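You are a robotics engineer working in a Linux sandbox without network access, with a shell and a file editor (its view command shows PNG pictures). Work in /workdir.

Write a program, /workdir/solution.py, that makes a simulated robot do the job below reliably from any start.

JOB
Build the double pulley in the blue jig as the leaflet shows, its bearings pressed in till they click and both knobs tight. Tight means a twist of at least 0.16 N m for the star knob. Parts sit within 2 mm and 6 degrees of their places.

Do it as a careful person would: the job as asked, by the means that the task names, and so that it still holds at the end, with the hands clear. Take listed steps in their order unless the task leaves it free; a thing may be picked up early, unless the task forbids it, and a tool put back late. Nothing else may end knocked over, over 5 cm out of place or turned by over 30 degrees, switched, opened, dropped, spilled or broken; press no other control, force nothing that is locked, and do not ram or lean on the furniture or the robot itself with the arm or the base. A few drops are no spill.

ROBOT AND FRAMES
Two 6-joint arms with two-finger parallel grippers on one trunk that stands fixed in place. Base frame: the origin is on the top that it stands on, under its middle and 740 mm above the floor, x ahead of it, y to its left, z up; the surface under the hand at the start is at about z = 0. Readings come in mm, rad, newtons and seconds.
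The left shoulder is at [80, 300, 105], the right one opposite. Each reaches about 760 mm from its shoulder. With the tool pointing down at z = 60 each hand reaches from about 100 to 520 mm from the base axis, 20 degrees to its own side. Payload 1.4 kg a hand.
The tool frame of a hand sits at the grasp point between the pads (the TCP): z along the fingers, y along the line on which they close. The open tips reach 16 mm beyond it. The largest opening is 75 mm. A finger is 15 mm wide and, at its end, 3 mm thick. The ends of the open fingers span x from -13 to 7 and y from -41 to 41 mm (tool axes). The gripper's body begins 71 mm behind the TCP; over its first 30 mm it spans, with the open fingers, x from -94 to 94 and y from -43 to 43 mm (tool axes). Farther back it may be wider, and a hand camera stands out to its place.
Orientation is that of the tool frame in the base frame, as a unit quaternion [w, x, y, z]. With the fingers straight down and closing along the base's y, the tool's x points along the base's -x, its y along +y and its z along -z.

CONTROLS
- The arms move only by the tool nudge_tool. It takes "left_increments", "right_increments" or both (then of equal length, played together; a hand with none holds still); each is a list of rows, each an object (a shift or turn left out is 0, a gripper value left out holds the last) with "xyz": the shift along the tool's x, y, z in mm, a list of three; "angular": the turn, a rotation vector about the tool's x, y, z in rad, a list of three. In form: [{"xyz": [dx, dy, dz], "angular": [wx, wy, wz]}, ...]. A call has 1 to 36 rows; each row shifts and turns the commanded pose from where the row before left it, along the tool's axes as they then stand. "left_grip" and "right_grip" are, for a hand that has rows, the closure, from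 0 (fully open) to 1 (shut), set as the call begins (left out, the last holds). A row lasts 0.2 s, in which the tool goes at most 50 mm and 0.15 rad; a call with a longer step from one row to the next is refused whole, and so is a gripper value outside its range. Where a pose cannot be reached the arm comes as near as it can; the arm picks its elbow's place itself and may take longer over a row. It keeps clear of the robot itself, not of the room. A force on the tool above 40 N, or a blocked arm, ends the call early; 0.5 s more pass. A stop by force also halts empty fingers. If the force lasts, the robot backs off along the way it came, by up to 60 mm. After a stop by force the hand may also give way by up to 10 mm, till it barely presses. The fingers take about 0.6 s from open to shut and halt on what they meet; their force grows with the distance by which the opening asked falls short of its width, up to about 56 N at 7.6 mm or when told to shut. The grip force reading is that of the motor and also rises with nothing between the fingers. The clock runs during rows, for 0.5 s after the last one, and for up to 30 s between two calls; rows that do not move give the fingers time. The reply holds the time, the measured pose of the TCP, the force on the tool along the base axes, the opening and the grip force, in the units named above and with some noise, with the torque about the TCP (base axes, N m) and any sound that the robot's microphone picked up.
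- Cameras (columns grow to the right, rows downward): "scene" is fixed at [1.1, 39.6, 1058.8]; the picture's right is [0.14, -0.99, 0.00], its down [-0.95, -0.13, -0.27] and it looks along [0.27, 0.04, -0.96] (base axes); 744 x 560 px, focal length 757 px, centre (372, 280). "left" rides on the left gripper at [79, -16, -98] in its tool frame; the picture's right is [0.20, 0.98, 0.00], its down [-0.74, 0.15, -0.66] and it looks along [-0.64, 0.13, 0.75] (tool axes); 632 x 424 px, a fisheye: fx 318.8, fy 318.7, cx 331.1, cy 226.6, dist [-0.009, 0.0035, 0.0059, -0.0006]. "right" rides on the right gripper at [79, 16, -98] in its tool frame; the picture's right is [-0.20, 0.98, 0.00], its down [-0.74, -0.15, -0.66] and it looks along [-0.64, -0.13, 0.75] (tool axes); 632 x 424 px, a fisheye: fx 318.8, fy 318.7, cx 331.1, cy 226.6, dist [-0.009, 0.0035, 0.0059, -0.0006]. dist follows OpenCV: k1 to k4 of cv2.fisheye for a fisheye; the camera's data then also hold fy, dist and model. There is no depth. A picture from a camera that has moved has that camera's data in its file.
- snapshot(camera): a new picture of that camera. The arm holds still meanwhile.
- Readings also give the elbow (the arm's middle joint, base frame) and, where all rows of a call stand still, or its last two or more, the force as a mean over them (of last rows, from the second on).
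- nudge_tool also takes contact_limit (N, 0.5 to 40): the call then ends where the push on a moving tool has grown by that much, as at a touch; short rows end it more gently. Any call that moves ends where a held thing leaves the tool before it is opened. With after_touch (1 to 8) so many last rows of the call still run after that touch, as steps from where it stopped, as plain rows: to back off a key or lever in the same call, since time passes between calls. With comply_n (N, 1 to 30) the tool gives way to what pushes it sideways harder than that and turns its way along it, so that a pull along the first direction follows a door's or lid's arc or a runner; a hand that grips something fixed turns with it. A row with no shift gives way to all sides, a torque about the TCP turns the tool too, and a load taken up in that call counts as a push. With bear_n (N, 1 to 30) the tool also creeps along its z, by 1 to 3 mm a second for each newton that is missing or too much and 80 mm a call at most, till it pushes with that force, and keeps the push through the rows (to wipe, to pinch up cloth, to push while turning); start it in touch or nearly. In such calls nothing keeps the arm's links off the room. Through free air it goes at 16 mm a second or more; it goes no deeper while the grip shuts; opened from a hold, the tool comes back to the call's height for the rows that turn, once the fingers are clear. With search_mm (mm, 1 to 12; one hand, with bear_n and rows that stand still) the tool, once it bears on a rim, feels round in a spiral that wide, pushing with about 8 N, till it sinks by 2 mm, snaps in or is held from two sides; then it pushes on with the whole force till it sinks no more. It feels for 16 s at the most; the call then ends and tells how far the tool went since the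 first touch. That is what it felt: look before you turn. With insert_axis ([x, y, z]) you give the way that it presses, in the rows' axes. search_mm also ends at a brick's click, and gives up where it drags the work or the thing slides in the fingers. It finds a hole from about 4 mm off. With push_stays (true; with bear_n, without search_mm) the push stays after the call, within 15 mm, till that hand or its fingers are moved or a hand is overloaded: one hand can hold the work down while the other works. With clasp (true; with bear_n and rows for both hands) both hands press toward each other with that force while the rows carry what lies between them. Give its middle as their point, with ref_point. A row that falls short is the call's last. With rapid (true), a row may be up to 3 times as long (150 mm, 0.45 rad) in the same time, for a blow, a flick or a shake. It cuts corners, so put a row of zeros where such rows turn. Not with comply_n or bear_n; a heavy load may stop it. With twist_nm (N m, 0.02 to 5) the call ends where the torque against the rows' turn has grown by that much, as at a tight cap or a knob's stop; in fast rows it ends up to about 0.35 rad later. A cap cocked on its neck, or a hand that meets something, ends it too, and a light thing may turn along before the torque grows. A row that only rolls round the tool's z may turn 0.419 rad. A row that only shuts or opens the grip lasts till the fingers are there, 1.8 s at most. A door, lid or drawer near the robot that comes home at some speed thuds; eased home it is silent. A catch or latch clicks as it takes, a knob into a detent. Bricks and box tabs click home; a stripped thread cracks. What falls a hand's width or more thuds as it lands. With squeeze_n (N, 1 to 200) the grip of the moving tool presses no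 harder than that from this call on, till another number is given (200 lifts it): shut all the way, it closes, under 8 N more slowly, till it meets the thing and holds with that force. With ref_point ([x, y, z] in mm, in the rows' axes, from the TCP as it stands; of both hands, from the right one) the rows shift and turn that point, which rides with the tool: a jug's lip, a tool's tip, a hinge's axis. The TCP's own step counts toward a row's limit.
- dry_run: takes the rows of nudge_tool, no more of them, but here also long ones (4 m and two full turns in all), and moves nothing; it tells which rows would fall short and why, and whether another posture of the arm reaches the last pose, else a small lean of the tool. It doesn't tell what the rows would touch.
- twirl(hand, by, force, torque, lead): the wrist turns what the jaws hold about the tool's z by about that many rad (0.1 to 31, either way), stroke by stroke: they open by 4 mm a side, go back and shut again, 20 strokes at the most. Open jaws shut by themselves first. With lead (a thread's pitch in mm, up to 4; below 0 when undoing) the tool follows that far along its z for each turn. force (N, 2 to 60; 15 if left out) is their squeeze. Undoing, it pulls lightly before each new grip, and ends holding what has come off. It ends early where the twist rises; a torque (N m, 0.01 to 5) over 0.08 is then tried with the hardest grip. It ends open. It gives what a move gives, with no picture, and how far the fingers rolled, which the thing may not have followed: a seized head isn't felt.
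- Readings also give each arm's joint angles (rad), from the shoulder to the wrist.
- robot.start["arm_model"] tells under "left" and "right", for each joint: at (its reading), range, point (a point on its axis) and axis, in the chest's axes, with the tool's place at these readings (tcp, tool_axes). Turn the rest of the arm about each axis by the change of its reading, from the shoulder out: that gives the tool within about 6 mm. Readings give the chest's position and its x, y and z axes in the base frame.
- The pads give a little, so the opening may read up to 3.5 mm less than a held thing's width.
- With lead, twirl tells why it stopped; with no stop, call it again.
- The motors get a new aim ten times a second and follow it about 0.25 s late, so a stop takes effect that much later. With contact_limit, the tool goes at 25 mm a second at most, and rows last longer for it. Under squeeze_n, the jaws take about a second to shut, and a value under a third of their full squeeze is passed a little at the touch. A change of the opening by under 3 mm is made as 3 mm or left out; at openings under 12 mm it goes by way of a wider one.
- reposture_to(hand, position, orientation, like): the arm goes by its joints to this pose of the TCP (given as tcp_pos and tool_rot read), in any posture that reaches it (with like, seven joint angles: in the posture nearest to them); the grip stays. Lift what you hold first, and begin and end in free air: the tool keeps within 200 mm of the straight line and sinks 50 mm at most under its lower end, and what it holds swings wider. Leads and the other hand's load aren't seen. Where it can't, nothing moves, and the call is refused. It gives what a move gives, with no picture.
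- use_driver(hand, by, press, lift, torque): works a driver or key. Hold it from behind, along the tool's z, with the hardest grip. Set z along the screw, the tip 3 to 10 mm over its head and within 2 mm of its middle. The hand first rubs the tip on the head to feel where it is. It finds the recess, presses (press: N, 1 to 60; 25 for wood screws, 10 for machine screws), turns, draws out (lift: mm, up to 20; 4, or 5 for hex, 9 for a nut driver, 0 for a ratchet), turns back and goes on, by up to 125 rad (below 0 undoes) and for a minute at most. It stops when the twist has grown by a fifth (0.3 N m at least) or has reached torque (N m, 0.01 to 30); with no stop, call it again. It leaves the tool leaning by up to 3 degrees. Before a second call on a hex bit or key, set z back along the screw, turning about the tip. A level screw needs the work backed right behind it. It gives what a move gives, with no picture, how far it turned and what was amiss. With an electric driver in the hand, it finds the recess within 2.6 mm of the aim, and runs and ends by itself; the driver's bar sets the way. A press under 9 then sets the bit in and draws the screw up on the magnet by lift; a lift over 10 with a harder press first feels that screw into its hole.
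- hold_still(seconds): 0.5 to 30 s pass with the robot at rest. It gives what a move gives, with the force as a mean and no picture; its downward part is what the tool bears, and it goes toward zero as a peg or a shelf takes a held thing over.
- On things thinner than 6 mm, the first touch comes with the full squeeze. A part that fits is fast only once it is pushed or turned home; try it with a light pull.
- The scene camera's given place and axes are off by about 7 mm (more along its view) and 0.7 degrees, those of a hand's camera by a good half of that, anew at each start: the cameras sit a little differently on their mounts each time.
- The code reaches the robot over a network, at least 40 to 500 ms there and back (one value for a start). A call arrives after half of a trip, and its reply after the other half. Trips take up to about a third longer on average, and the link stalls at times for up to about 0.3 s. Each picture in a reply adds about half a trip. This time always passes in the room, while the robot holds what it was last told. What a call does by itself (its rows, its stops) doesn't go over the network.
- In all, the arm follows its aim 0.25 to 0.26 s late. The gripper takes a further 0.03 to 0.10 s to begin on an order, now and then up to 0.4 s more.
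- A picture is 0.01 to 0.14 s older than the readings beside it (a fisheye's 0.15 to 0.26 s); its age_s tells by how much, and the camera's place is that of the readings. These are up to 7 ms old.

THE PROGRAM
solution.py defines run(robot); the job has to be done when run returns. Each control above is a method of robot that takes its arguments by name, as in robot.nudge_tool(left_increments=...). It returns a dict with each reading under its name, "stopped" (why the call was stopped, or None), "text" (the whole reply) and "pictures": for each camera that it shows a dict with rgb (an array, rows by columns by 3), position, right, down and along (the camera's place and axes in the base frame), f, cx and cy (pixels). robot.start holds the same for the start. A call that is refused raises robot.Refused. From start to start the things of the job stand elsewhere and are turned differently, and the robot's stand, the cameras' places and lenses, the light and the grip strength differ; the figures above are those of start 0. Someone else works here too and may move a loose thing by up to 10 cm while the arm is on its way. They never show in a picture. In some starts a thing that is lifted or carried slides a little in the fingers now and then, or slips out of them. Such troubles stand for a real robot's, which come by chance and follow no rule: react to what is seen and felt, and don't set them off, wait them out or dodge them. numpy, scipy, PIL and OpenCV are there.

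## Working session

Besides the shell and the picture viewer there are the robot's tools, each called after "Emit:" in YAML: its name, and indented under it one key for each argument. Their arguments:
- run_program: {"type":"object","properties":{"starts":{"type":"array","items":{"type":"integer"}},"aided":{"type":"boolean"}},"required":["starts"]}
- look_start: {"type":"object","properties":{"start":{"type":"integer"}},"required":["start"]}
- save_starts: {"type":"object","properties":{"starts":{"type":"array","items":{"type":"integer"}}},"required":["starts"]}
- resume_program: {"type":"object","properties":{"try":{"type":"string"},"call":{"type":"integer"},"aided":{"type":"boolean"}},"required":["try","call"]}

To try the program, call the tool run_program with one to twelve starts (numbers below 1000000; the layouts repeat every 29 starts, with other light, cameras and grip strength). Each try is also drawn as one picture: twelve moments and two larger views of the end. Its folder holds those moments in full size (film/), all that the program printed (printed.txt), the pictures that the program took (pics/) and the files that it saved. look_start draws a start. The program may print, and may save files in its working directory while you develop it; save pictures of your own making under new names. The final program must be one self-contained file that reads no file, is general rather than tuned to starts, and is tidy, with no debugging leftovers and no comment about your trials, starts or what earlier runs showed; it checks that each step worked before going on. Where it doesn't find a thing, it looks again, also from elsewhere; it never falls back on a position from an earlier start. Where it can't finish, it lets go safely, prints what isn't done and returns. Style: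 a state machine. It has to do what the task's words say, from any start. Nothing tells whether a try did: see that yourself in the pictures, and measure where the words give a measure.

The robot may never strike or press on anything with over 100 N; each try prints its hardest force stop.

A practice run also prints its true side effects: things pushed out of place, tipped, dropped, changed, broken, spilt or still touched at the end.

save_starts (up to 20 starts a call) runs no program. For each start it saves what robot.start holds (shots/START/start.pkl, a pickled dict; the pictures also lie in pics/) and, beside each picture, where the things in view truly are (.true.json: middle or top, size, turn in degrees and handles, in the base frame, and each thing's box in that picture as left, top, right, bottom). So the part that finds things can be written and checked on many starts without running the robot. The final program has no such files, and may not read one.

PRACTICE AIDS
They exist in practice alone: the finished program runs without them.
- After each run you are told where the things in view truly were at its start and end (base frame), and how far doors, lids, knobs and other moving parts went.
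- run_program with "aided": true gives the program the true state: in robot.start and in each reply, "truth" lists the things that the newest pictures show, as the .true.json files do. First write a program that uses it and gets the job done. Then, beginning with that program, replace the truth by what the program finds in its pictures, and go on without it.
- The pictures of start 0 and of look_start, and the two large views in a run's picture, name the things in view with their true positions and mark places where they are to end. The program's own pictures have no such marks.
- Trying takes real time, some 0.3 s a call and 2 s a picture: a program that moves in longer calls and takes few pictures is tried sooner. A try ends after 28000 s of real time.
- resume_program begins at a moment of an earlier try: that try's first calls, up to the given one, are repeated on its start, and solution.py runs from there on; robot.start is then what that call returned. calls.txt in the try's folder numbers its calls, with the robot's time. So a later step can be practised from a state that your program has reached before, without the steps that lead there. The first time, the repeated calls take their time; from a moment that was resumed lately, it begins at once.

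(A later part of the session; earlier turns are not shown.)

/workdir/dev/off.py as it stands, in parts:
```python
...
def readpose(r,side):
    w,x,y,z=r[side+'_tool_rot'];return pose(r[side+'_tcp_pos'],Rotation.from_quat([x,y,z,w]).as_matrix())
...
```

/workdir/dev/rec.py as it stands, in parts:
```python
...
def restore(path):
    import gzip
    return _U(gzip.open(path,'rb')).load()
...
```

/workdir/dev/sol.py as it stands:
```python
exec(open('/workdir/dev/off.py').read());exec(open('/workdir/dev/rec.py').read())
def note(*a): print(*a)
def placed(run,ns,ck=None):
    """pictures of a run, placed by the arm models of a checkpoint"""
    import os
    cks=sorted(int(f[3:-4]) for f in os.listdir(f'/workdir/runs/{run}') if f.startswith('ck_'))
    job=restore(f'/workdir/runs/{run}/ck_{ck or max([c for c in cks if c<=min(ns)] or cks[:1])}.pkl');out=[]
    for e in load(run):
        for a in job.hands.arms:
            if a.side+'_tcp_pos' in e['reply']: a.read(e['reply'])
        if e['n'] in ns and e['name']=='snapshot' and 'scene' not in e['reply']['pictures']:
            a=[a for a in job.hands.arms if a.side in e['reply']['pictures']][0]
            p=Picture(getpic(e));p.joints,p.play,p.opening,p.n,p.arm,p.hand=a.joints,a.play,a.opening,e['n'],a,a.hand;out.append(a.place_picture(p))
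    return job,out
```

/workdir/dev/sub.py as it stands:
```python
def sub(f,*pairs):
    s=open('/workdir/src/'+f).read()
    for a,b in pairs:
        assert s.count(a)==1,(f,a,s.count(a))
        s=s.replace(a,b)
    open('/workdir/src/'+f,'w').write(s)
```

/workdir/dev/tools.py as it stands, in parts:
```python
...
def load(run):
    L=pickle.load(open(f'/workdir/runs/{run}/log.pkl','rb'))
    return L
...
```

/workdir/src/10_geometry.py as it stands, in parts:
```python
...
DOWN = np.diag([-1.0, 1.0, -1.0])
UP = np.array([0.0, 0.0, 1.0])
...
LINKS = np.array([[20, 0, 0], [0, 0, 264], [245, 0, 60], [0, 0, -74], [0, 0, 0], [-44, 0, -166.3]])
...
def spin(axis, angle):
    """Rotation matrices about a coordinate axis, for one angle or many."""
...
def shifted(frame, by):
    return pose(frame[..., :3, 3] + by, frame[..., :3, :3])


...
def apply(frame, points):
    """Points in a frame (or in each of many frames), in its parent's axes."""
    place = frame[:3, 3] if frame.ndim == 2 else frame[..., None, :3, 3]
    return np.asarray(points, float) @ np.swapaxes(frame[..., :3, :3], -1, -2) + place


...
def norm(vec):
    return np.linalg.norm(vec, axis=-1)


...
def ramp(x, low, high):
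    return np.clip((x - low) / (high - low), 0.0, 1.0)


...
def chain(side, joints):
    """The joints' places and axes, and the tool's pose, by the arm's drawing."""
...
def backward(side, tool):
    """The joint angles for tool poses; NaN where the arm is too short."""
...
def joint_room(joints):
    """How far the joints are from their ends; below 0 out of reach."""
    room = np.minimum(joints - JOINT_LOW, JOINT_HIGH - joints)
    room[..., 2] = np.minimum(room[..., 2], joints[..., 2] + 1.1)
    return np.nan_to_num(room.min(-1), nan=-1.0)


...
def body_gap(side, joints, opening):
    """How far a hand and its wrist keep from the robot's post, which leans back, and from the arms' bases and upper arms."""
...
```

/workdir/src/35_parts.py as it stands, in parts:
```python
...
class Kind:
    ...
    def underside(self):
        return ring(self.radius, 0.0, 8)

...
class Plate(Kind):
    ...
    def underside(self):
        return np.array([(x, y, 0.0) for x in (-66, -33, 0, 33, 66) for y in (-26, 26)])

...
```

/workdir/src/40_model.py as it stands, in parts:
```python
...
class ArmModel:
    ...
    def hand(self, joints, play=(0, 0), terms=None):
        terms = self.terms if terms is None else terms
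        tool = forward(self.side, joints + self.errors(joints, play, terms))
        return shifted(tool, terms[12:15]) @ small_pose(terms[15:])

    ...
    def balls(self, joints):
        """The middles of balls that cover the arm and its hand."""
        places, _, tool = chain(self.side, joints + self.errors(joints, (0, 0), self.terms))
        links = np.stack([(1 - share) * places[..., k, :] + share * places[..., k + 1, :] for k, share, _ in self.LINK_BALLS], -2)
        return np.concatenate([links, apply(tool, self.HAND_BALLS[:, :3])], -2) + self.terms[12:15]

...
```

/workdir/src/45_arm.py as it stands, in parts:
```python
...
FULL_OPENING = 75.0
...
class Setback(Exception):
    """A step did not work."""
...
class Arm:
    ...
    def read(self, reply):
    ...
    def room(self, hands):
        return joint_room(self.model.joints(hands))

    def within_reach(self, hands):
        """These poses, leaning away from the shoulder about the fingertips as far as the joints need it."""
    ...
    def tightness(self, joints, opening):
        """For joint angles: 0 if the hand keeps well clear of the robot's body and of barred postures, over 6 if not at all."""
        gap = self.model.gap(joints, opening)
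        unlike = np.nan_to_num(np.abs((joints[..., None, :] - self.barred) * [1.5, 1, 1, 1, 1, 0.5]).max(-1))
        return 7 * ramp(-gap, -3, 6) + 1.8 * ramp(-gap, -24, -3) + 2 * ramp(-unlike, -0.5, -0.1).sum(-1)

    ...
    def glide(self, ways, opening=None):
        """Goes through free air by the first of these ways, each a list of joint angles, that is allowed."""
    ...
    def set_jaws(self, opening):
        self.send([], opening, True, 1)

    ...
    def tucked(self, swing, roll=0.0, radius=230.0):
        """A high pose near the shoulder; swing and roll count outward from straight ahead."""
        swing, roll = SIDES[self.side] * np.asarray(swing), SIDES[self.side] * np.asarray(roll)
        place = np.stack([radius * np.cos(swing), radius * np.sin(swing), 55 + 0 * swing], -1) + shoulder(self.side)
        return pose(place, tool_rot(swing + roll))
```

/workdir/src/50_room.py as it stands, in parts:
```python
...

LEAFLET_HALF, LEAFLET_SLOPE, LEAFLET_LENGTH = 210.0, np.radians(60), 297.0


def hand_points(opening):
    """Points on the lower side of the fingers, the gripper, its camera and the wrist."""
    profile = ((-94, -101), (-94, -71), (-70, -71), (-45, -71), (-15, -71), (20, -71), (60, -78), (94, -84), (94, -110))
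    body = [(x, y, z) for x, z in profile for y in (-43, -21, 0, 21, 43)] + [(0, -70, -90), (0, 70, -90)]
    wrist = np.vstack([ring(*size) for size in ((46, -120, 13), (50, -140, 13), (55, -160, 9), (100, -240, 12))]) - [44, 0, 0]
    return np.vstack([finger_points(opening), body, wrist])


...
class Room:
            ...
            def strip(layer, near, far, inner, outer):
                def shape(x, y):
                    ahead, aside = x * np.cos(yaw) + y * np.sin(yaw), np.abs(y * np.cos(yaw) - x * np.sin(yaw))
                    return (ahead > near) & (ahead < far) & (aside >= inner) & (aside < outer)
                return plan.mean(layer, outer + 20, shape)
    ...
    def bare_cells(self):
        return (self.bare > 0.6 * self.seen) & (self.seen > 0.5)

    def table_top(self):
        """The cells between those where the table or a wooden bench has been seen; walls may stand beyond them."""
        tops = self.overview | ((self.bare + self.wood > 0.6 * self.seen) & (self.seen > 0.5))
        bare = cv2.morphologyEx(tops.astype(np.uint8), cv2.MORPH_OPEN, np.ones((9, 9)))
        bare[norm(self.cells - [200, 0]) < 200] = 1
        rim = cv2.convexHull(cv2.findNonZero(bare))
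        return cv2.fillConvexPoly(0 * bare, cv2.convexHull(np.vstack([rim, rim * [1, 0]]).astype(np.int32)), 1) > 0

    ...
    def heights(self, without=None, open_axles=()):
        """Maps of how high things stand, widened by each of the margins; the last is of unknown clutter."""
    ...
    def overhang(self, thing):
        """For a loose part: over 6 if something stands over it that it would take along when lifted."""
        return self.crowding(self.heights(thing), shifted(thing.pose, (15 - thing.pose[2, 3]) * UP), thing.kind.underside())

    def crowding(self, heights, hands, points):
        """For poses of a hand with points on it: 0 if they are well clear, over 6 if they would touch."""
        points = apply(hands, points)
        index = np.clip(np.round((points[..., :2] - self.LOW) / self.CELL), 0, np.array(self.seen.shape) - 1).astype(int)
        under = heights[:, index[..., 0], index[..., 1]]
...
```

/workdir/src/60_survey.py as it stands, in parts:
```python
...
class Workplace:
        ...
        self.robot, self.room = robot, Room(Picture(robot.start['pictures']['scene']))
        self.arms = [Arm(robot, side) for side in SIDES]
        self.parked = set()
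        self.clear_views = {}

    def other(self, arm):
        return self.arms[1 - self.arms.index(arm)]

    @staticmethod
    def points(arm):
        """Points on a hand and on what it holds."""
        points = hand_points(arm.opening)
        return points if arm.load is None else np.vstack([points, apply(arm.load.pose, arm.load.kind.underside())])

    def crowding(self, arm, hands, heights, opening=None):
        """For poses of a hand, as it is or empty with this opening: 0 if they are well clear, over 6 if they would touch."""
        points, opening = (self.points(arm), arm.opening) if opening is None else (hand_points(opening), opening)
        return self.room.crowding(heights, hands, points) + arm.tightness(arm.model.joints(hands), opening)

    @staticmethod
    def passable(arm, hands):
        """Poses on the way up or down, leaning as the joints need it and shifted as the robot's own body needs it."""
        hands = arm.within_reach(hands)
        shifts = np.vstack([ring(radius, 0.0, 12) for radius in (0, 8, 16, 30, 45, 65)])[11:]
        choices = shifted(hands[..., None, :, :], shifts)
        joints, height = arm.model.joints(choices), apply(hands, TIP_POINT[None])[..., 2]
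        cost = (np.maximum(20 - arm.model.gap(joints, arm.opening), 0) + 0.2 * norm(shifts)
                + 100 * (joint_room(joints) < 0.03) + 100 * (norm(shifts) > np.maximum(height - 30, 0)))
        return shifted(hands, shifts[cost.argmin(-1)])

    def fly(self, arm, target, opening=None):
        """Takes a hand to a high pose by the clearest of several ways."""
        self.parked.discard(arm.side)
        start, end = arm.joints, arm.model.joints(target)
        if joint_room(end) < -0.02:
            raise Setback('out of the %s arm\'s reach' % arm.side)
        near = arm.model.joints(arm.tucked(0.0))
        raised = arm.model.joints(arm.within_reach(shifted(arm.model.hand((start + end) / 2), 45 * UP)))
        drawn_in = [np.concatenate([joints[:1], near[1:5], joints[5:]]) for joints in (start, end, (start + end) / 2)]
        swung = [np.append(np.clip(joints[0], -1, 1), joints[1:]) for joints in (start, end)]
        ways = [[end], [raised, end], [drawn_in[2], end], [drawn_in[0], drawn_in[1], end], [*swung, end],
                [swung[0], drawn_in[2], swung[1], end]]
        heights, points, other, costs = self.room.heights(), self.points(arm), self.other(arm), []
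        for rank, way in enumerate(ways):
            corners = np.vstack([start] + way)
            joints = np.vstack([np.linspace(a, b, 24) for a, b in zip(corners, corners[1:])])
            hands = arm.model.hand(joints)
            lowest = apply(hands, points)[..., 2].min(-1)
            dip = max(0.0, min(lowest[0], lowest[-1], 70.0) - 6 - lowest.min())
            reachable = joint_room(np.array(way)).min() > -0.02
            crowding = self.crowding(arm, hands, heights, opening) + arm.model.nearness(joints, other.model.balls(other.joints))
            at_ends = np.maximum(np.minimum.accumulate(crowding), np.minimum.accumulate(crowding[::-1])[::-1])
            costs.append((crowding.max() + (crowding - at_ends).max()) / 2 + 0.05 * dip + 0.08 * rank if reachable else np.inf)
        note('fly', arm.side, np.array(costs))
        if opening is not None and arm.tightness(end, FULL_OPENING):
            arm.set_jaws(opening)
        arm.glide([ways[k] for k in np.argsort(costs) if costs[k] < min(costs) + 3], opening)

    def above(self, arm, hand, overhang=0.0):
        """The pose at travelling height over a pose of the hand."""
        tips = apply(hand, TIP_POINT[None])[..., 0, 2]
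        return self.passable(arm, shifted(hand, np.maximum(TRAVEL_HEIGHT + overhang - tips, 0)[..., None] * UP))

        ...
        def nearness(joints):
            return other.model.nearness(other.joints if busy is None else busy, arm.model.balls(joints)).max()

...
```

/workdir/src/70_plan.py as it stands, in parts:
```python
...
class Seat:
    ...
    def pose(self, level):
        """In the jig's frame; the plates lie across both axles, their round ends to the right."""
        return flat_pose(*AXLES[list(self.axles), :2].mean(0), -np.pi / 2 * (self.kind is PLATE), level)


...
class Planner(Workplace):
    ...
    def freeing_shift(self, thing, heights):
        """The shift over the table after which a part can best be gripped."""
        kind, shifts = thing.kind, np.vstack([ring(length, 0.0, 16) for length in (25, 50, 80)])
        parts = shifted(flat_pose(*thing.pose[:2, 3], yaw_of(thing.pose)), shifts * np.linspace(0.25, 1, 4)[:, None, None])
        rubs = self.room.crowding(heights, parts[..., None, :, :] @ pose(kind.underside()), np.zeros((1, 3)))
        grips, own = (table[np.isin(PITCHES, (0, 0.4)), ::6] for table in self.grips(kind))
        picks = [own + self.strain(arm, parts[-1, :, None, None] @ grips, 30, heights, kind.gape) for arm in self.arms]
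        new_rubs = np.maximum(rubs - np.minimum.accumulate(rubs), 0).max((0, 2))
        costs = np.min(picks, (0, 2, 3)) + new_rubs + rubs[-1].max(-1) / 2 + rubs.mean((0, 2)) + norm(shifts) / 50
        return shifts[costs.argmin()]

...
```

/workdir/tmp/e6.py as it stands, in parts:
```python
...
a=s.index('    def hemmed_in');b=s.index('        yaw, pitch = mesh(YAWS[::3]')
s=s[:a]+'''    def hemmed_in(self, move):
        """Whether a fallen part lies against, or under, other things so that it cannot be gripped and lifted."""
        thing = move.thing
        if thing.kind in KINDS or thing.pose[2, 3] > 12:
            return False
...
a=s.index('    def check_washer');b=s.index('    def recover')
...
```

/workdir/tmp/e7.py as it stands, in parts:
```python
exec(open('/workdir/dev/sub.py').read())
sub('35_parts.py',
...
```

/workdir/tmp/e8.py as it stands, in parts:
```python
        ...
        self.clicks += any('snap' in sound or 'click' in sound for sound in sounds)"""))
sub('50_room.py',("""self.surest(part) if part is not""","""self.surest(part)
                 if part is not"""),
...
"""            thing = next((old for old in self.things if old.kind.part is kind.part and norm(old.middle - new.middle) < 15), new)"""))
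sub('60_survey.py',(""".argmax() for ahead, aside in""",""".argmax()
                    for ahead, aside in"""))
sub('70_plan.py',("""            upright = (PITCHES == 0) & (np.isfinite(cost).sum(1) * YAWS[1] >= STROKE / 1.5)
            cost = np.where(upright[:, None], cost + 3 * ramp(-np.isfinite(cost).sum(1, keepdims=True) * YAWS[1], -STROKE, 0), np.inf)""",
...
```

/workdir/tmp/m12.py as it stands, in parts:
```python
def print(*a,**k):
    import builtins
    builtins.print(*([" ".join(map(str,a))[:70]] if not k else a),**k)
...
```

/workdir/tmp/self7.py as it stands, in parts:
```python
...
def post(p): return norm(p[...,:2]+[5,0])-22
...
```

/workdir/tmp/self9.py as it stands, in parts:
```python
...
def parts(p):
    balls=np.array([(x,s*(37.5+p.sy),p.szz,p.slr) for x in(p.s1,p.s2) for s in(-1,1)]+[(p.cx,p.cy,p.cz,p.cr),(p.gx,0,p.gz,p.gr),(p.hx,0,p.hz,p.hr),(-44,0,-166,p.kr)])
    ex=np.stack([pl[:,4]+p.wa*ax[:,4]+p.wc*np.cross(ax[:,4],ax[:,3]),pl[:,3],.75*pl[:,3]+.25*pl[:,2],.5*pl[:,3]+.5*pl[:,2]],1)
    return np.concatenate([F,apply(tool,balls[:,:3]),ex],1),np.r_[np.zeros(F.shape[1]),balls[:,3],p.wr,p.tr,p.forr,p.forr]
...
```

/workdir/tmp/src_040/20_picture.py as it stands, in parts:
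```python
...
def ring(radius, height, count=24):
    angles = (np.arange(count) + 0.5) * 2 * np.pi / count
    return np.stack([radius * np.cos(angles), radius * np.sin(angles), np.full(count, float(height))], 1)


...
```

```bash
cd /workdir; awk '{n=substr($1,2)+0; if(n>=18&&n<=56) print}' runs/045_start321/notes.txt | cut -c1-200; grep -l "leant" runs/*/notes.txt; cat > tmp/t21.py <<'EOF'
exec(open('/workdir/dev/sol.py').read())
L={e['n']:e for e in load('045_start321')}
for n in range(44,55):
    e=L[n];r=e['reply'];print(n,e['name'],list(e['kw'])[:1],r.get('right_tcp_pos'),r.get('right_joint angles'),r.get('right_elbow'),r.get('left_tcp_pos'))
EOF
python3 tmp/t21.py
```

```text
[19 30s 32] fly left [0.   0.08 0.16 0.24 0.32 0.4 ]
[21 34s 35] learnt left 1159 0.37 [ 1.75 -0.06 -0.19  1.09  0.93 -1.93  0.03 -0.    0.64  1.22  0.12  0.03] [ -8.79 -12.35   0.15   0.39  -0.07  -0.24]
[21 34s 35] fly left [0.   0.08 0.16 0.24 0.32 0.4 ]
[22 39s 38] fly right [5.7  5.78 5.86 5.94 6.02 6.1 ]
[24 40s 41] fly right [5.7  5.78 5.86 5.94 6.02 6.1 ]
[26 43s 44] fly right [0.   0.08 0.16 0.24 0.32 0.4 ]
[28 46s 47] fly right [0.   0.08 0.16 0.24 0.32 0.4 ]
[30 49s 50] fly right [0.   0.08 0.16 0.24 0.32 0.4 ]
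[32 52s 53] fly right [0.   0.08 0.16 0.24 0.32 0.4 ]
[34 55s 56] fly right [0.   0.08 0.16 0.24 0.32 0.4 ]
[36 58s 60] fly right [0.   0.08 0.16 0.24 0.32 0.4 ]
[38 64s 65] fly right [0.   0.08 0.16 0.24 0.32 0.4 ]
[40 67s 67] fly right [0.   0.08 0.16 0.24 0.32 0.4 ]
[42 70s 70] fly right [0.   0.08 0.16 0.24 0.32 0.4 ]
[44 72s 73] fly right [0.   0.08 0.16 0.24 0.32 0.4 ]
[46 76s 76] fly right [0.   0.08 0.16 0.24 0.32 0.4 ]
[48 79s 79] learnt right 375 0.43 [ 2.05  0.68 -0.12  0.67  1.09 -3.16 -0.   -0.03  0.67  2.3   0.16  0.01] [ 12.79 -16.2   -0.49  -0.32  -0.11   0.23]
[48 79s 80] jig [383.02 140.77] -0.75 leaflet [524.  36.] -0.77
[49 79s 100] fly right [19.4  19.48 19.56 19.64 19.72 19.8 ]
[50 98s 104]   robot: nudge_tool the right forearm leant on something, up to 20 N | stopped in row 19 (right hand): the arm was blocked
[50 98s 104] SETBACK the right arm was stopped on its way 
[50 98s 104] >> recover
[52 100s 106] >> choose
[52 100s 106] CHECKPOINT choose
[52 100s 106] >> search
[53 100s 108] fly right [ 9.7   9.78 13.86 10.44 10.02 14.1 ]
[54 104s 110] fly left [0.   0.08 0.16 0.24 0.32 0.4 ]
[56 108s 115] >> choose
[56 108s 115] CHECKPOINT choose
[56 108s 116] DO axle bolt on the left left 0.0 False [379.65 461.06] 0.0 pitch 0.0
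[56 108s 116] >> approach
[56 108s 117] fly left [0.   0.08 0.16 0.24 0.32 0.4 ]
runs/017_start44/notes.txt
runs/017_start48/notes.txt
runs/017_start49/notes.txt
runs/017_start50/notes.txt
runs/024_start92/notes.txt
runs/026_start127/notes.txt
runs/026_start129/notes.txt
runs/033_start178/notes.txt
runs/045_start321/notes.txt
44 snapshot ['camera'] None None None None
45 nudge_tool ['right_increments'] [183.7, 66.3, 104.1] [1.326, 0.284, 0.0, 1.585, 0.991, 1.955, 0.864] [82.9, -209.0, 358.0] [280.0, 364.7, 158.5]
46 snapshot ['camera'] None None None None
47 nudge_tool ['right_increments'] [254.2, 160.1, 136.4] [1.244, 0.871, 0.0, 0.538, 1.449, 2.002, 0.981] [131.1, -89.9, 275.0] [280.0, 364.8, 158.5]
48 snapshot ['camera'] None None None None
49 snapshot ['camera'] None None None None
50 nudge_tool ['right_increments'] [388.1, -331.5, 182.2] [-0.045, 0.288, 0.0, 1.251, 1.473, 1.78, 0.431] [154.9, -303.8, 358.0] [280.0, 364.8, 158.6]
51 nudge_tool ['right_increments'] [388.8, -331.7, 181.8] [-0.045, 0.286, 0.0, 1.255, 1.468, 1.78, 0.431] [154.9, -303.8, 358.0] [280.0, 364.8, 158.5]
52 nudge_tool ['right_increments'] [388.8, -331.7, 181.8] [-0.045, 0.286, 0.0, 1.255, 1.468, 1.78, 0.431] [154.9, -303.8, 358.0] [280.0, 364.8, 158.5]
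53 snapshot ['camera'] None None None None
54 nudge_tool ['right_increments'] [237.9, -324.3, 159.1] [-0.119, -0.195, 0.0, 1.862, 1.452, 1.595, 0.017] [28.9, -296.0, 363.9] [280.0, 364.7, 158.5]
```

View /workdir/runs/045_start321/film.png

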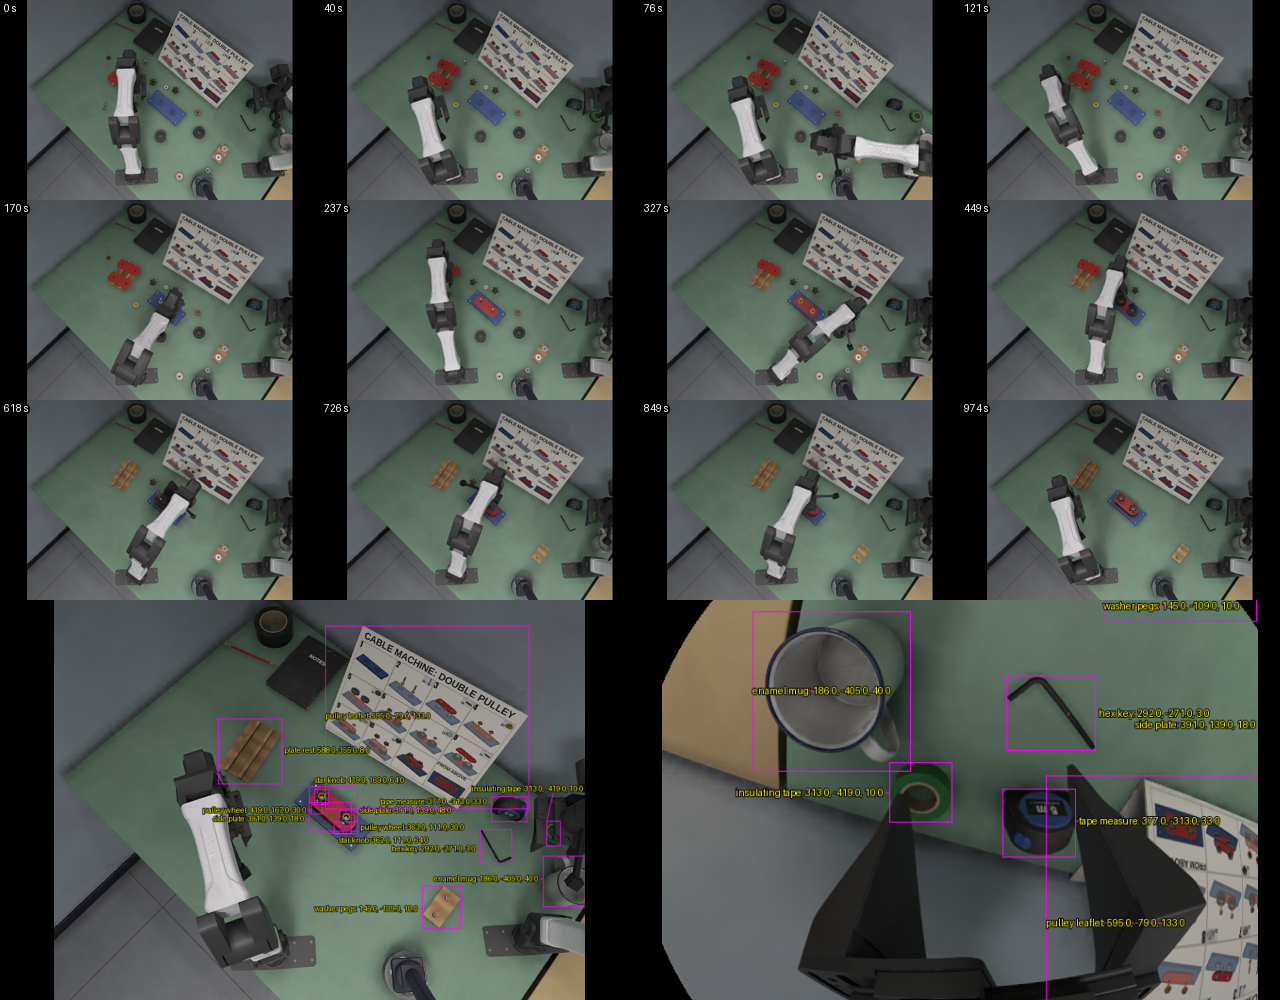

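```bash
cd /workdir; for r in 024_start92 026_start127 026_start129 033_start178; do echo == $r; grep -B4 "leant" runs/$r/notes.txt | cut -c1-170 | tail -12; done; echo; for r in runs/02[4-9]_* runs/03* runs/045*; do [ -f $r/notes.txt ] && grep " fly " $r/notes.txt | python3 -c "
import sys,re
o=[]
for l in sys.stdin:
    c=[float(x) for x in l.split('[')[2].strip(']\n').split()]
    if min(c)>6: o.append((l.split()[0][1:],round(min(c))))
if o: print('$r',o[:14])
"; done
```

```text
== 024_start92
[78 145s 124] fly left [2.36 0.74 0.16 0.24]
[80 153s 132]   robot: nudge_tool the left forearm leant on something, up to 6 N
[81 154s 133]   robot: nudge_tool the left forearm leant on something, up to 17 N
[82 155s 134]   robot: nudge_tool the left forearm leant on something, up to 15 N
--
[161 298s 249] gripped 57.6
[162 298s 250] in hand 0.76 0.7 [ 1.6   0.32 -1.2 ] [ 0.31 -1.68] | 0.78 [ 4.03  0.1  -1.63] [ 0.37 -2.3 ] 57.6 <83,112 z0-16 y-37 t0>
[163 301s 252] TIP 3.21 -1.2 tilt 1.17 drop 37.94 [ 320.   -260.     69.88] [ 1.17  0.27  0.99 -0.48 -1.09  0.82]
[163 301s 252] fly right [22.72  2.91  0.26  1.03]
[168 312s 264]   robot: nudge_tool the right forearm leant on something, up to 17 N
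[169 313s 266]   robot: nudge_tool the right forearm leant on something, up to 21 N
[170 314s 267]   robot: nudge_tool the right forearm leant on something, up to 18 N
== 026_start127
[235 512s 534] fly left [0.73 0.08 0.16 0.24]
[241 523s 549]   robot: nudge_tool the left forearm leant on something, up to 19 N
[242 524s 551]   robot: nudge_tool the left forearm leant on something, up to 18 N
--
[376 765s 786] gripped 8.1
[376 765s 786] >> tip_upright
[376 765s 786] tip 2.62 [-1.3  -1.26] [1.67 2.13] [100.   540.    81.58]
[377 767s 788] fly left [ 0.    0.08  0.16 28.44]
[383 781s 804]   robot: nudge_tool the left forearm leant on something, up to 21 N
[384 782s 806]   robot: nudge_tool the left forearm leant on something, up to 21 N
[385 783s 808]   robot: nudge_tool the left forearm leant on something, up to 11 N
[386 785s 810]   robot: nudge_tool the left forearm leant on something, up to 10 N
== 026_start129
[335 516s 603] gripped 57.9
[335 516s 603] >> tip_upright
[335 516s 603] tip 4.01 [-1.3  -1.26] [3.21 3.71] [240.   220.    81.58]
[336 518s 605] fly left [1.47  inf 0.16 0.24]
[339 530s 621]   robot: nudge_tool the left forearm leant on something, up to 24 N
[340 531s 623]   robot: nudge_tool the left forearm leant on something, up to 28 N
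[341 532s 625]   robot: nudge_tool the left forearm leant on something, up to 26 N
[342 534s 626]   robot: nudge_tool the left forearm leant on something, up to 4 N
[343 535s 628]   robot: nudge_tool the left forearm leant on something, up to 4 N
== 033_start178
[334 456s 530] gripped 57.9
[334 456s 530] >> tip_upright
[334 456s 531] tip 3.24 [-1.3  -1.26] [3.19 3.68] [180.   140.    81.58]
[335 458s 533] fly left [0.14 0.08 0.16 0.24]
[337 466s 544]   robot: nudge_tool the left forearm leant on something, up to 12 N
[338 467s 545]   robot: nudge_tool the left forearm leant on something, up to 22 N
[339 468s 547]   robot: nudge_tool the left forearm leant on something, up to 21 N

runs/024_start87 [('182', 19), ('184', 7), ('186', 20)]
runs/024_start92 [('20', 19), ('22', 19), ('172', 20), ('174', 19), ('311', 19), ('313', 19), ('332', 19), ('334', 19), ('356', 19), ('358', 19)]
runs/025_start116 [('20', 7), ('144', 19), ('147', 19), ('154', 19), ('157', 19), ('228', 19), ('231', 19)]
runs/025_start121 [('0', 19), ('20', 19), ('22', 19), ('40', 19), ('118', 19), ('120', 19), ('124', 9), ('330', 7), ('485', 7), ('488', 11), ('501', 19), ('515', 19), ('734', 19), ('753', 19)]
runs/026_start116 [('20', 7), ('97', 22), ('132', 11)]
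runs/026_start118 [('0', 19), ('20', 19), ('22', 19), ('28', 11), ('30', 11)]
runs/026_start122 [('879', 19)]
runs/026_start129 [('478', 7)]
runs/027_start112 [('15', 28), ('34', 11)]
runs/027_start114 [('1', 19), ('3', 19)]
runs/027_start147 [('357', 15)]
runs/027_start88 [('398', 9)]
runs/027_start90 [('1', 19), ('593', 11), ('605', 11)]
runs/027_start95 [('34', 28), ('233', 11)]
runs/028_start124 [('15', 7), ('34', 27), ('392', 20)]
runs/028_start143 [('1', 19), ('3', 19)]
runs/028_start175 [('400', 9)]
runs/028_start177 [('564', 11), ('576', 7)]
runs/028_start180 [('583', 9)]
runs/033_start177 [('486', 10), ('495', 9)]
runs/038_start314 [('0', 19), ('20', 19), ('22', 19)]
runs/045_start321 [('49', 19), ('53', 10)]
```

```bash
cd /workdir; cat > tmp/t21.py <<'EOF'
exec(open('/workdir/dev/sol.py').read())
np.set_printoptions(precision=1,suppress=True,linewidth=200)
job=restore('/workdir/runs/045_start321/ck_52.pkl');h=job.hands;a=h.arms[1];hs=h.room.heights()
for r in (150,170,190,210,230):
    print(r,body_gap(a.side,backward(a.side,a.tucked(np.zeros(9),np.linspace(-2,2,9),r)),75.),h.room.crowding(hs,a.tucked(np.arange(0,1.7,.15),0,r),hand_points(75)))
T=h.room.table_top();im=np.dstack([T*100,h.room.overview*100,h.room.bare_cells()*200]).astype(np.uint8)[::-1,::-1]
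cv2.imwrite('/workdir/tmp/a.png',cv2.resize(im,None,fx=2,fy=2))
EOF
python3 tmp/t21.py
```

```text
150 [49.  49.6 52.5 35.9 31.4 61.9 52.5 49.6 49. ] [0. 0. 0. 0. 0. 0. 0. 0. 0. 0. 0. 0.]
170 [59.8 68.  71.  43.8 38.9 69.8 71.  68.  59.8] [0. 0. 0. 0. 0. 0. 0. 0. 0. 0. 0. 0.]
190 [71.  81.9 87.5 51.8 46.5 77.8 87.5 81.9 71. ] [0.  0.  0.1 1.4 1.4 1.4 1.4 0.4 0.  0.  0.  0. ]
210 [ 82.9  95.1  98.4  59.6  53.9  85.4 100.3  95.1  82.9] [ 0.   0.1  1.4 19.4 19.4 19.4 19.4 11.4  0.4  0.4  1.4  1.4]
230 [ 95.  107.9 106.4  66.9  60.8  92.5 112.8 107.9  95. ] [ 0.   1.4 19.4 19.4 19.4 19.4 19.4 19.4 19.4 19.4 19.4 19.4]
```

```bash
cd /workdir; cat > tmp/e9.py <<'EOF'
exec(open('/workdir/dev/sub.py').read())
s=open('/workdir/src/60_survey.py').read()
old=s[s.index('    def fly('):s.index('    def above(')]
new='''    @staticmethod
    def ways(arm, end):
        """Ways to joint angles, the plainest first: direct, raised, drawn in to the shoulder, or swung clear of the post."""
        def drawn_in(joints, radius):
            return np.concatenate([joints[:1], arm.model.joints(arm.tucked(0.0, 0.0, radius))[1:5], joints[5:]])

        start, middle = arm.joints, (arm.joints + end) / 2
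        raised = arm.model.joints(arm.within_reach(shifted(arm.model.hand(middle), 45 * UP)))
        first, last = (np.append(np.clip(joints[0], -1, 1), joints[1:]) for joints in (start, end))
        return [[end], [raised, end], [drawn_in(middle, 230), end], [drawn_in(start, 230), drawn_in(end, 230), end],
                [first, last, end], [drawn_in(start, 160), drawn_in(end, 160), end],
                [first, drawn_in(first, 160), drawn_in(end, 160), end], [drawn_in(start, 160), drawn_in(last, 160), last, end]]

    def way_cost(self, arm, way, heights, opening):
        """How near a way comes to things and for how long; what its ends cannot avoid counts less."""
        if joint_room(np.array(way)).min() < -0.02:
            return np.inf
        corners, other = np.vstack([arm.joints] + way), self.other(arm)
        joints = np.vstack([np.linspace(a, b, 24) for a, b in zip(corners, corners[1:])])
        hands = arm.model.hand(joints)
        lowest = apply(hands, self.points(arm))[..., 2].min(-1)
        dip = max(0.0, min(lowest[0], lowest[-1], 70.0) - 6 - lowest.min())
        crowding = self.crowding(arm, hands, heights, opening) + arm.model.nearness(joints, other.model.balls(other.joints))
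        at_ends = np.maximum(np.minimum.accumulate(crowding), np.minimum.accumulate(crowding[::-1])[::-1])
        stretch = crowding[1:] @ norm(np.diff(hands[:, :3, 3], axis=0))
        return (crowding.max() + (crowding - at_ends).max()) / 2 + stretch / 500 + 0.05 * dip

    def fly(self, arm, target, opening=None):
        """Takes a hand to a high pose by the clearest of several ways."""
        self.parked.discard(arm.side)
        end, heights = arm.model.joints(target), self.room.heights()
        if joint_room(end) < -0.02:
            raise Setback('out of the %s arm\\'s reach' % arm.side)
        ways = self.ways(arm, end)
        costs = [self.way_cost(arm, way, heights, opening) + 0.08 * rank for rank, way in enumerate(ways)]
        note('fly', arm.side, np.array(costs))
        if opening is not None and arm.tightness(end, FULL_OPENING):
            arm.set_jaws(opening)
        arm.glide([ways[k] for k in np.argsort(costs) if costs[k] < min(costs) + 3], opening)

'''
sub('60_survey.py',(old,new),
("""        return self.room.crowding(heights, hands, points) + arm.tightness(arm.model.joints(hands), opening)
""","""        joints = arm.model.joints(hands)
        wrist = apply(hands @ pose(DOWN @ -LINKS[5], DOWN @ spin(2, -np.nan_to_num(joints[..., 5]))), WRIST_POINTS)
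        points = np.concatenate([apply(hands, points), wrist], -2)
        return self.room.crowding(heights, points) + arm.tightness(joints, opening) + 8 * ramp(-wrist[..., 2].min(-1), -22, -4)
"""))
sub('50_room.py',("(55, -160, 9), (100, -240, 12))","(55, -160, 9))"),
("""np.radians(60), 297.0
""","""np.radians(60), 297.0
WRIST_POINTS = np.vstack([ring(34, level, 8) + [70, 0, 0] for level in (-32, 28)] + [ring(44, level, 10) for level in (40, 100)])
"""),
("its camera and the wrist.","its camera and its motors."),
("""        return self.crowding(self.heights(thing), shifted(thing.pose, (15 - thing.pose[2, 3]) * UP), thing.kind.underside())

    def crowding(self, heights, hands, points):
        \"\"\"For poses of a hand with points on it: 0 if they are well clear, over 6 if they would touch.\"\"\"
        points = apply(hands, points)
""","""        lifted = shifted(thing.pose, (15 - thing.pose[2, 3]) * UP)
        return self.crowding(self.heights(thing), apply(lifted, thing.kind.underside()))

    def crowding(self, heights, points):
        \"\"\"For sets of points: 0 if they are well clear, over 6 if they would touch.\"\"\"
"""))
sub('70_plan.py',("self.room.crowding(heights, parts[..., None, :, :] @ pose(kind.underside()), np.zeros((1, 3)))","self.room.crowding(heights, apply(parts, kind.underside())[..., None, :])"))
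EOF
python3 tmp/e9.py; grep -n "crowding(" src/*.py | cut -c1-150; grep -n "def ring" -A4 src/*.py | head -20
cat > tmp/t21.py <<'EOF'
exec(open('/workdir/dev/sol.py').read())
np.set_printoptions(precision=1,suppress=True,linewidth=200)
import os
for run,ns in (('033_start178',range(335,341)),('026_start129',range(337,345)),('026_start127',range(380,388))):
    L={e['n']:e for e in load(run)}
    for n in ns:
        r=L[n]['reply']
        if 'left_tcp_pos' not in r: continue
        T=readpose(r,'left');q=backward('left',T);W=T@pose(DOWN@-LINKS[5],DOWN@spin(2,-q[5]));pl,ax,_=chain('left',q)
        print(run,n,'leant' in r['text'],q.round(2),T[:3,3],apply(W,WRIST_POINTS)[:,2].min().round(0),norm(W[:3,3]-pl[4]).round(1),norm(W[:3,0]-ax[4]).round(2),pl[3])
EOF
python3 tmp/t21.py
```

```text
src/50_room.py:246:        return self.crowding(self.heights(thing), apply(lifted, thing.kind.underside()))
src/50_room.py:248:    def crowding(self, heights, points):
src/60_survey.py:24:    def crowding(self, arm, hands, heights, opening=None):
src/60_survey.py:30:        return self.room.crowding(heights, points) + arm.tightness(joints, opening) + 8 * ramp(-wrist[..., 2].min(-1), -22, -4)
src/60_survey.py:65:        crowding = self.crowding(arm, hands, heights, opening) + arm.model.nearness(joints, other.model.balls(other.joints))
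src/60_survey.py:103:        return hands, self.crowding(arm, hands, heights) + 0.3 * np.abs(swing - 0.3) + 0.1 * roll + np.abs(radius - 215) / 700
src/60_survey.py:147:        return hands[self.crowding(arm, hands, heights, FULL_OPENING) + self.hindrance(arm, hands, heights) < 0.09]
src/70_plan.py:59:        cost[able] += (self.crowding(arm, ends, heights, opening) + self.hindrance(arm, ends, heights)).max(0)
src/70_plan.py:144:        rubs = self.room.crowding(heights, apply(parts, kind.underside())[..., None, :])
src/20_picture.py:173:def ring(radius, height, count=24):
src/20_picture.py-174-    angles = (np.arange(count) + 0.5) * 2 * np.pi / count
src/20_picture.py-175-    return np.stack([radius * np.cos(angles), radius * np.sin(angles), np.full(count, float(height))], 1)
src/20_picture.py-176-
src/20_picture.py-177-
--
src/27_plan.py:34:    def ring(self, material, height, inner, outer, unseen=0.3):
src/27_plan.py-35-        return self.mean(self.layer(material, height, unseen), outer,
src/27_plan.py-36-                         lambda x, y: (np.hypot(x, y) >= inner) & (np.hypot(x, y) <= outer))
src/27_plan.py-37-
src/27_plan.py-38-    def slabs(self, material, height, half, margin, yaws):
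033_start178 335 False [-0.3  0.5 -0.2 -0.5 -0.7 -1.3] [449.2 102.  106. ] 225.0 0.0 0.0 [439.9 185.8 331. ]
033_start178 336 False [ 0.  -0.   0.9 -0.1 -1.2  0.6] [169.1 141.  158.4] 69.0 0.0 0.0 [273.8 307.7 210.1]
033_start178 337 True [ 0.1  0.3  1.  -0.4 -1.1  0.6] [173.4 149.4  94.7] -0.0 0.0 0.0 [280.4 319.7 140.8]
033_start178 338 True [ 0.1  0.3  1.  -0.3 -1.1  0.6] [172.9 149.2  95.4] -3.0 0.0 0.0 [281.9 319.3 137.7]
033_start178 339 True [ 0.1  0.3  1.  -0.3 -1.1  0.6] [173.1 149.5  97. ] -1.0 0.0 0.0 [281.5 319.8 139.8]
033_start178 340 False [ 0.1  0.3  1.  -0.3 -1.1  0.6] [173.6 149.8  96.7] 1.0 0.0 0.0 [279.9 320.6 142. ]
026_start129 337 False [ 0.2  0.1  0.6 -0.1 -0.9  0.4] [228.  192.2 145.2] 112.0 0.0 0.0 [325.  355.5 257. ]
026_start129 338 False [ 0.4  0.1  0.8 -0.1 -1.2  0.7] [258.9 204.2 164.9] 70.0 0.0 0.0 [283.5 395.7 210.5]
026_start129 339 True [ 0.5  0.4  0.9 -0.2 -1.1  0.6] [253.7 221.2 111.4] 5.0 0.0 0.0 [283.6 421.1 143.2]
026_start129 340 True [ 0.5  0.4  0.9 -0.2 -1.1  0.6] [253.  220.3 109.8] 3.0 0.0 0.0 [283.2 420.2 140.7]
026_start129 341 True [ 0.5  0.3  0.9 -0.2 -1.2  0.6] [253.1 219.7 110.9] 8.0 0.0 0.0 [281.9 418.7 147.1]
026_start129 342 True [ 0.5  0.3  0.9 -0.2 -1.2  0.6] [254.  220.1 111.7] 9.0 0.0 0.0 [283.1 419.  148.1]
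026_start129 343 True [ 0.4  0.1  0.8 -0.1 -1.2  0.7] [258.8 205.5 161. ] 65.0 0.0 0.0 [284.9 397.8 205. ]
026_start127 380 False [ 0.6  0.2  1.  -0.6  1.3 -1. ] [103.  528.9  98.6] 17.0 0.0 0.0 [248.3 419.6 156.3]
026_start127 381 False [ 0.6  0.2  1.  -0.7  1.3 -1. ] [102.6 528.9  96.8] 15.0 0.0 0.0 [247.5 419.3 154.2]
026_start127 382 False [ 0.6  0.2  1.  -0.7  1.3 -1. ] [102.4 528.4  92.9] 10.0 0.0 0.0 [248.1 419.3 150.1]
026_start127 383 True [ 0.6  0.2  1.  -0.7  1.3 -1. ] [102.9 528.7  92. ] 9.0 0.0 0.0 [248.4 419.5 149.2]
026_start127 384 True [ 0.6  0.2  1.  -0.7  1.3 -1. ] [102.9 528.9  92.6] 10.0 0.0 0.0 [247.8 419.3 150.1]
026_start127 385 True [ 0.6  0.2  1.  -0.7  1.3 -1. ] [102.8 528.9  92.8] 10.0 0.0 0.0 [248.3 419.8 150. ]
026_start127 386 True [ 0.6  0.   0.9 -0.3  1.3 -1. ] [102.6 528.5 162.2] 79.0 0.0 0.0 [248.2 419.3 218.6]
```

```bash
cd /workdir; sed -i 's/8 \* ramp(-wrist\[..., 2\].min(-1), -22, -4)/8 * ramp(-wrist[..., 2].min(-1), -32, -12)/' src/60_survey.py; cat runs/040_start323/printed.txt; python3 - <<'EOF'
import cv2,numpy as np,glob
fs=sorted(glob.glob('/workdir/runs/040_start323/pics/*_right.png'))[1:13]
ims=[cv2.putText(cv2.resize(cv2.imread(f),None,fx=.6,fy=.6,interpolation=cv2.INTER_AREA),f[-13:-10],(3,14),0,.5,(255,255,255)) for f in fs]
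cv2.imwrite('/workdir/tmp/a.png',np.vstack([np.hstack(ims[k:k+3]) for k in range(0,12,3)]))
EOF
cat src/30_jig.py
```

```text
Setback: the right hand does not see the jig
Done.
# ----------------------------------------------------------------------------
# The jig. Its frame lies on the table under its middle, x away from the robot.
# ----------------------------------------------------------------------------

JIG_HALF = np.array([41.95, 100.0])
JIG_TOP = 8.1
COLLAR_TOP = 14.4
AXLES = np.array([[0.0, 40.0, 0.0], [0.0, -40.0, 0.0]])
JIG_CORNERS = np.array([[x * JIG_HALF[0], y * JIG_HALF[1], JIG_TOP] for x, y in ((1, 1), (-1, 1), (-1, -1), (1, -1))])
HEX_FLATS = ring(1.0, 0.0, 6)


def jig_outline(eye, inner_edges, collars):
    """The jig's edges as seen from a point in its frame; the first 96 points are its silhouette, side by side."""
    outline, facing = Outline(), []
    for start, end in zip(JIG_CORNERS, np.roll(JIG_CORNERS, -1, 0)):
        along = (end - start) / norm(end - start)
        outward = np.cross(along, UP)
        slope = (eye - start) @ outward / eye[2]
        drop = JIG_TOP * UP * (slope > 0)
        outline.line(start + 4 * along - drop, end - 4 * along - drop, outward, 'jig', 'table', 24)
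        if slope > 0.3 and inner_edges:
            facing.append((start + 4 * along - 0.1 * outward, end - 4 * along - 0.1 * outward, outward, 16))
    for axle in AXLES if collars else ():
        for outward in HEX_FLATS:
            middle, along = axle + 15.0 * outward + COLLAR_TOP * UP, 5 * np.cross(UP, outward)
            if (eye - middle) @ outward > 0.35 * eye[2]:
                facing.append((middle - along, middle + along, outward, 5))
    for start, end, outward, count in facing:
        outline.line(start, end, outward, 'jig', 'darker', count)
    return outline


def fit_jig(picture, jig, shift, turn, reaches, collars=True, cover=None):
    """The jig in a picture, if it may be so far off its pose; cover is the outline of what lies on top."""
    start, cover = inverse(picture.pose) @ jig, cover or Outline()
    eye, spread = apply(inverse(jig), picture.pose[:3, 3]), [shift] * 3 + [turn] * 3
    outline = jig_outline(eye, False, False).include(cover, pose())
    fit = Fit(picture, outline, lambda x: start @ small_pose(x), spread, reaches, 2.5)
    outline = jig_outline(inverse(fit.local)[:3, 3], True, collars).include(cover, pose())
    fit = Fit(picture, outline, lambda x: start @ small_pose(x), spread, (2, 2), 1.5, fit.x)
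    fit.sides = fit.good[:96].reshape(4, 24).sum(1)
    return fit


def find_jig(picture):
    """The jig's fit in a picture from a roughly known place, or None."""
    plan = Plan(picture, (60, -400), (620, 400), 5.0)
    yaws = np.radians(np.arange(-90, 90, 7.5))
    scores = plan.slabs('jig', JIG_TOP, JIG_HALF, 20, yaws) * ramp(plan.ring('table', 0, 60, 125, 0.6), 0.1, 0.6)
    for _, place, index in plan.peaks(scores.max(0), 0.35, 100, 2):
        jig = flat_pose(*place, yaws[scores[(slice(None), *index)].argmax()])
        fit = fit_jig(picture, jig, 12, 0.06, (20, 12, 7, 4))
        if fit.sides.min() >= 6 and fit.sides.sum() >= 50 and fit.pose[2, 2] > 0.98 and abs(fit.pose[2, 3]) < 50:
            return fit
    return None
```

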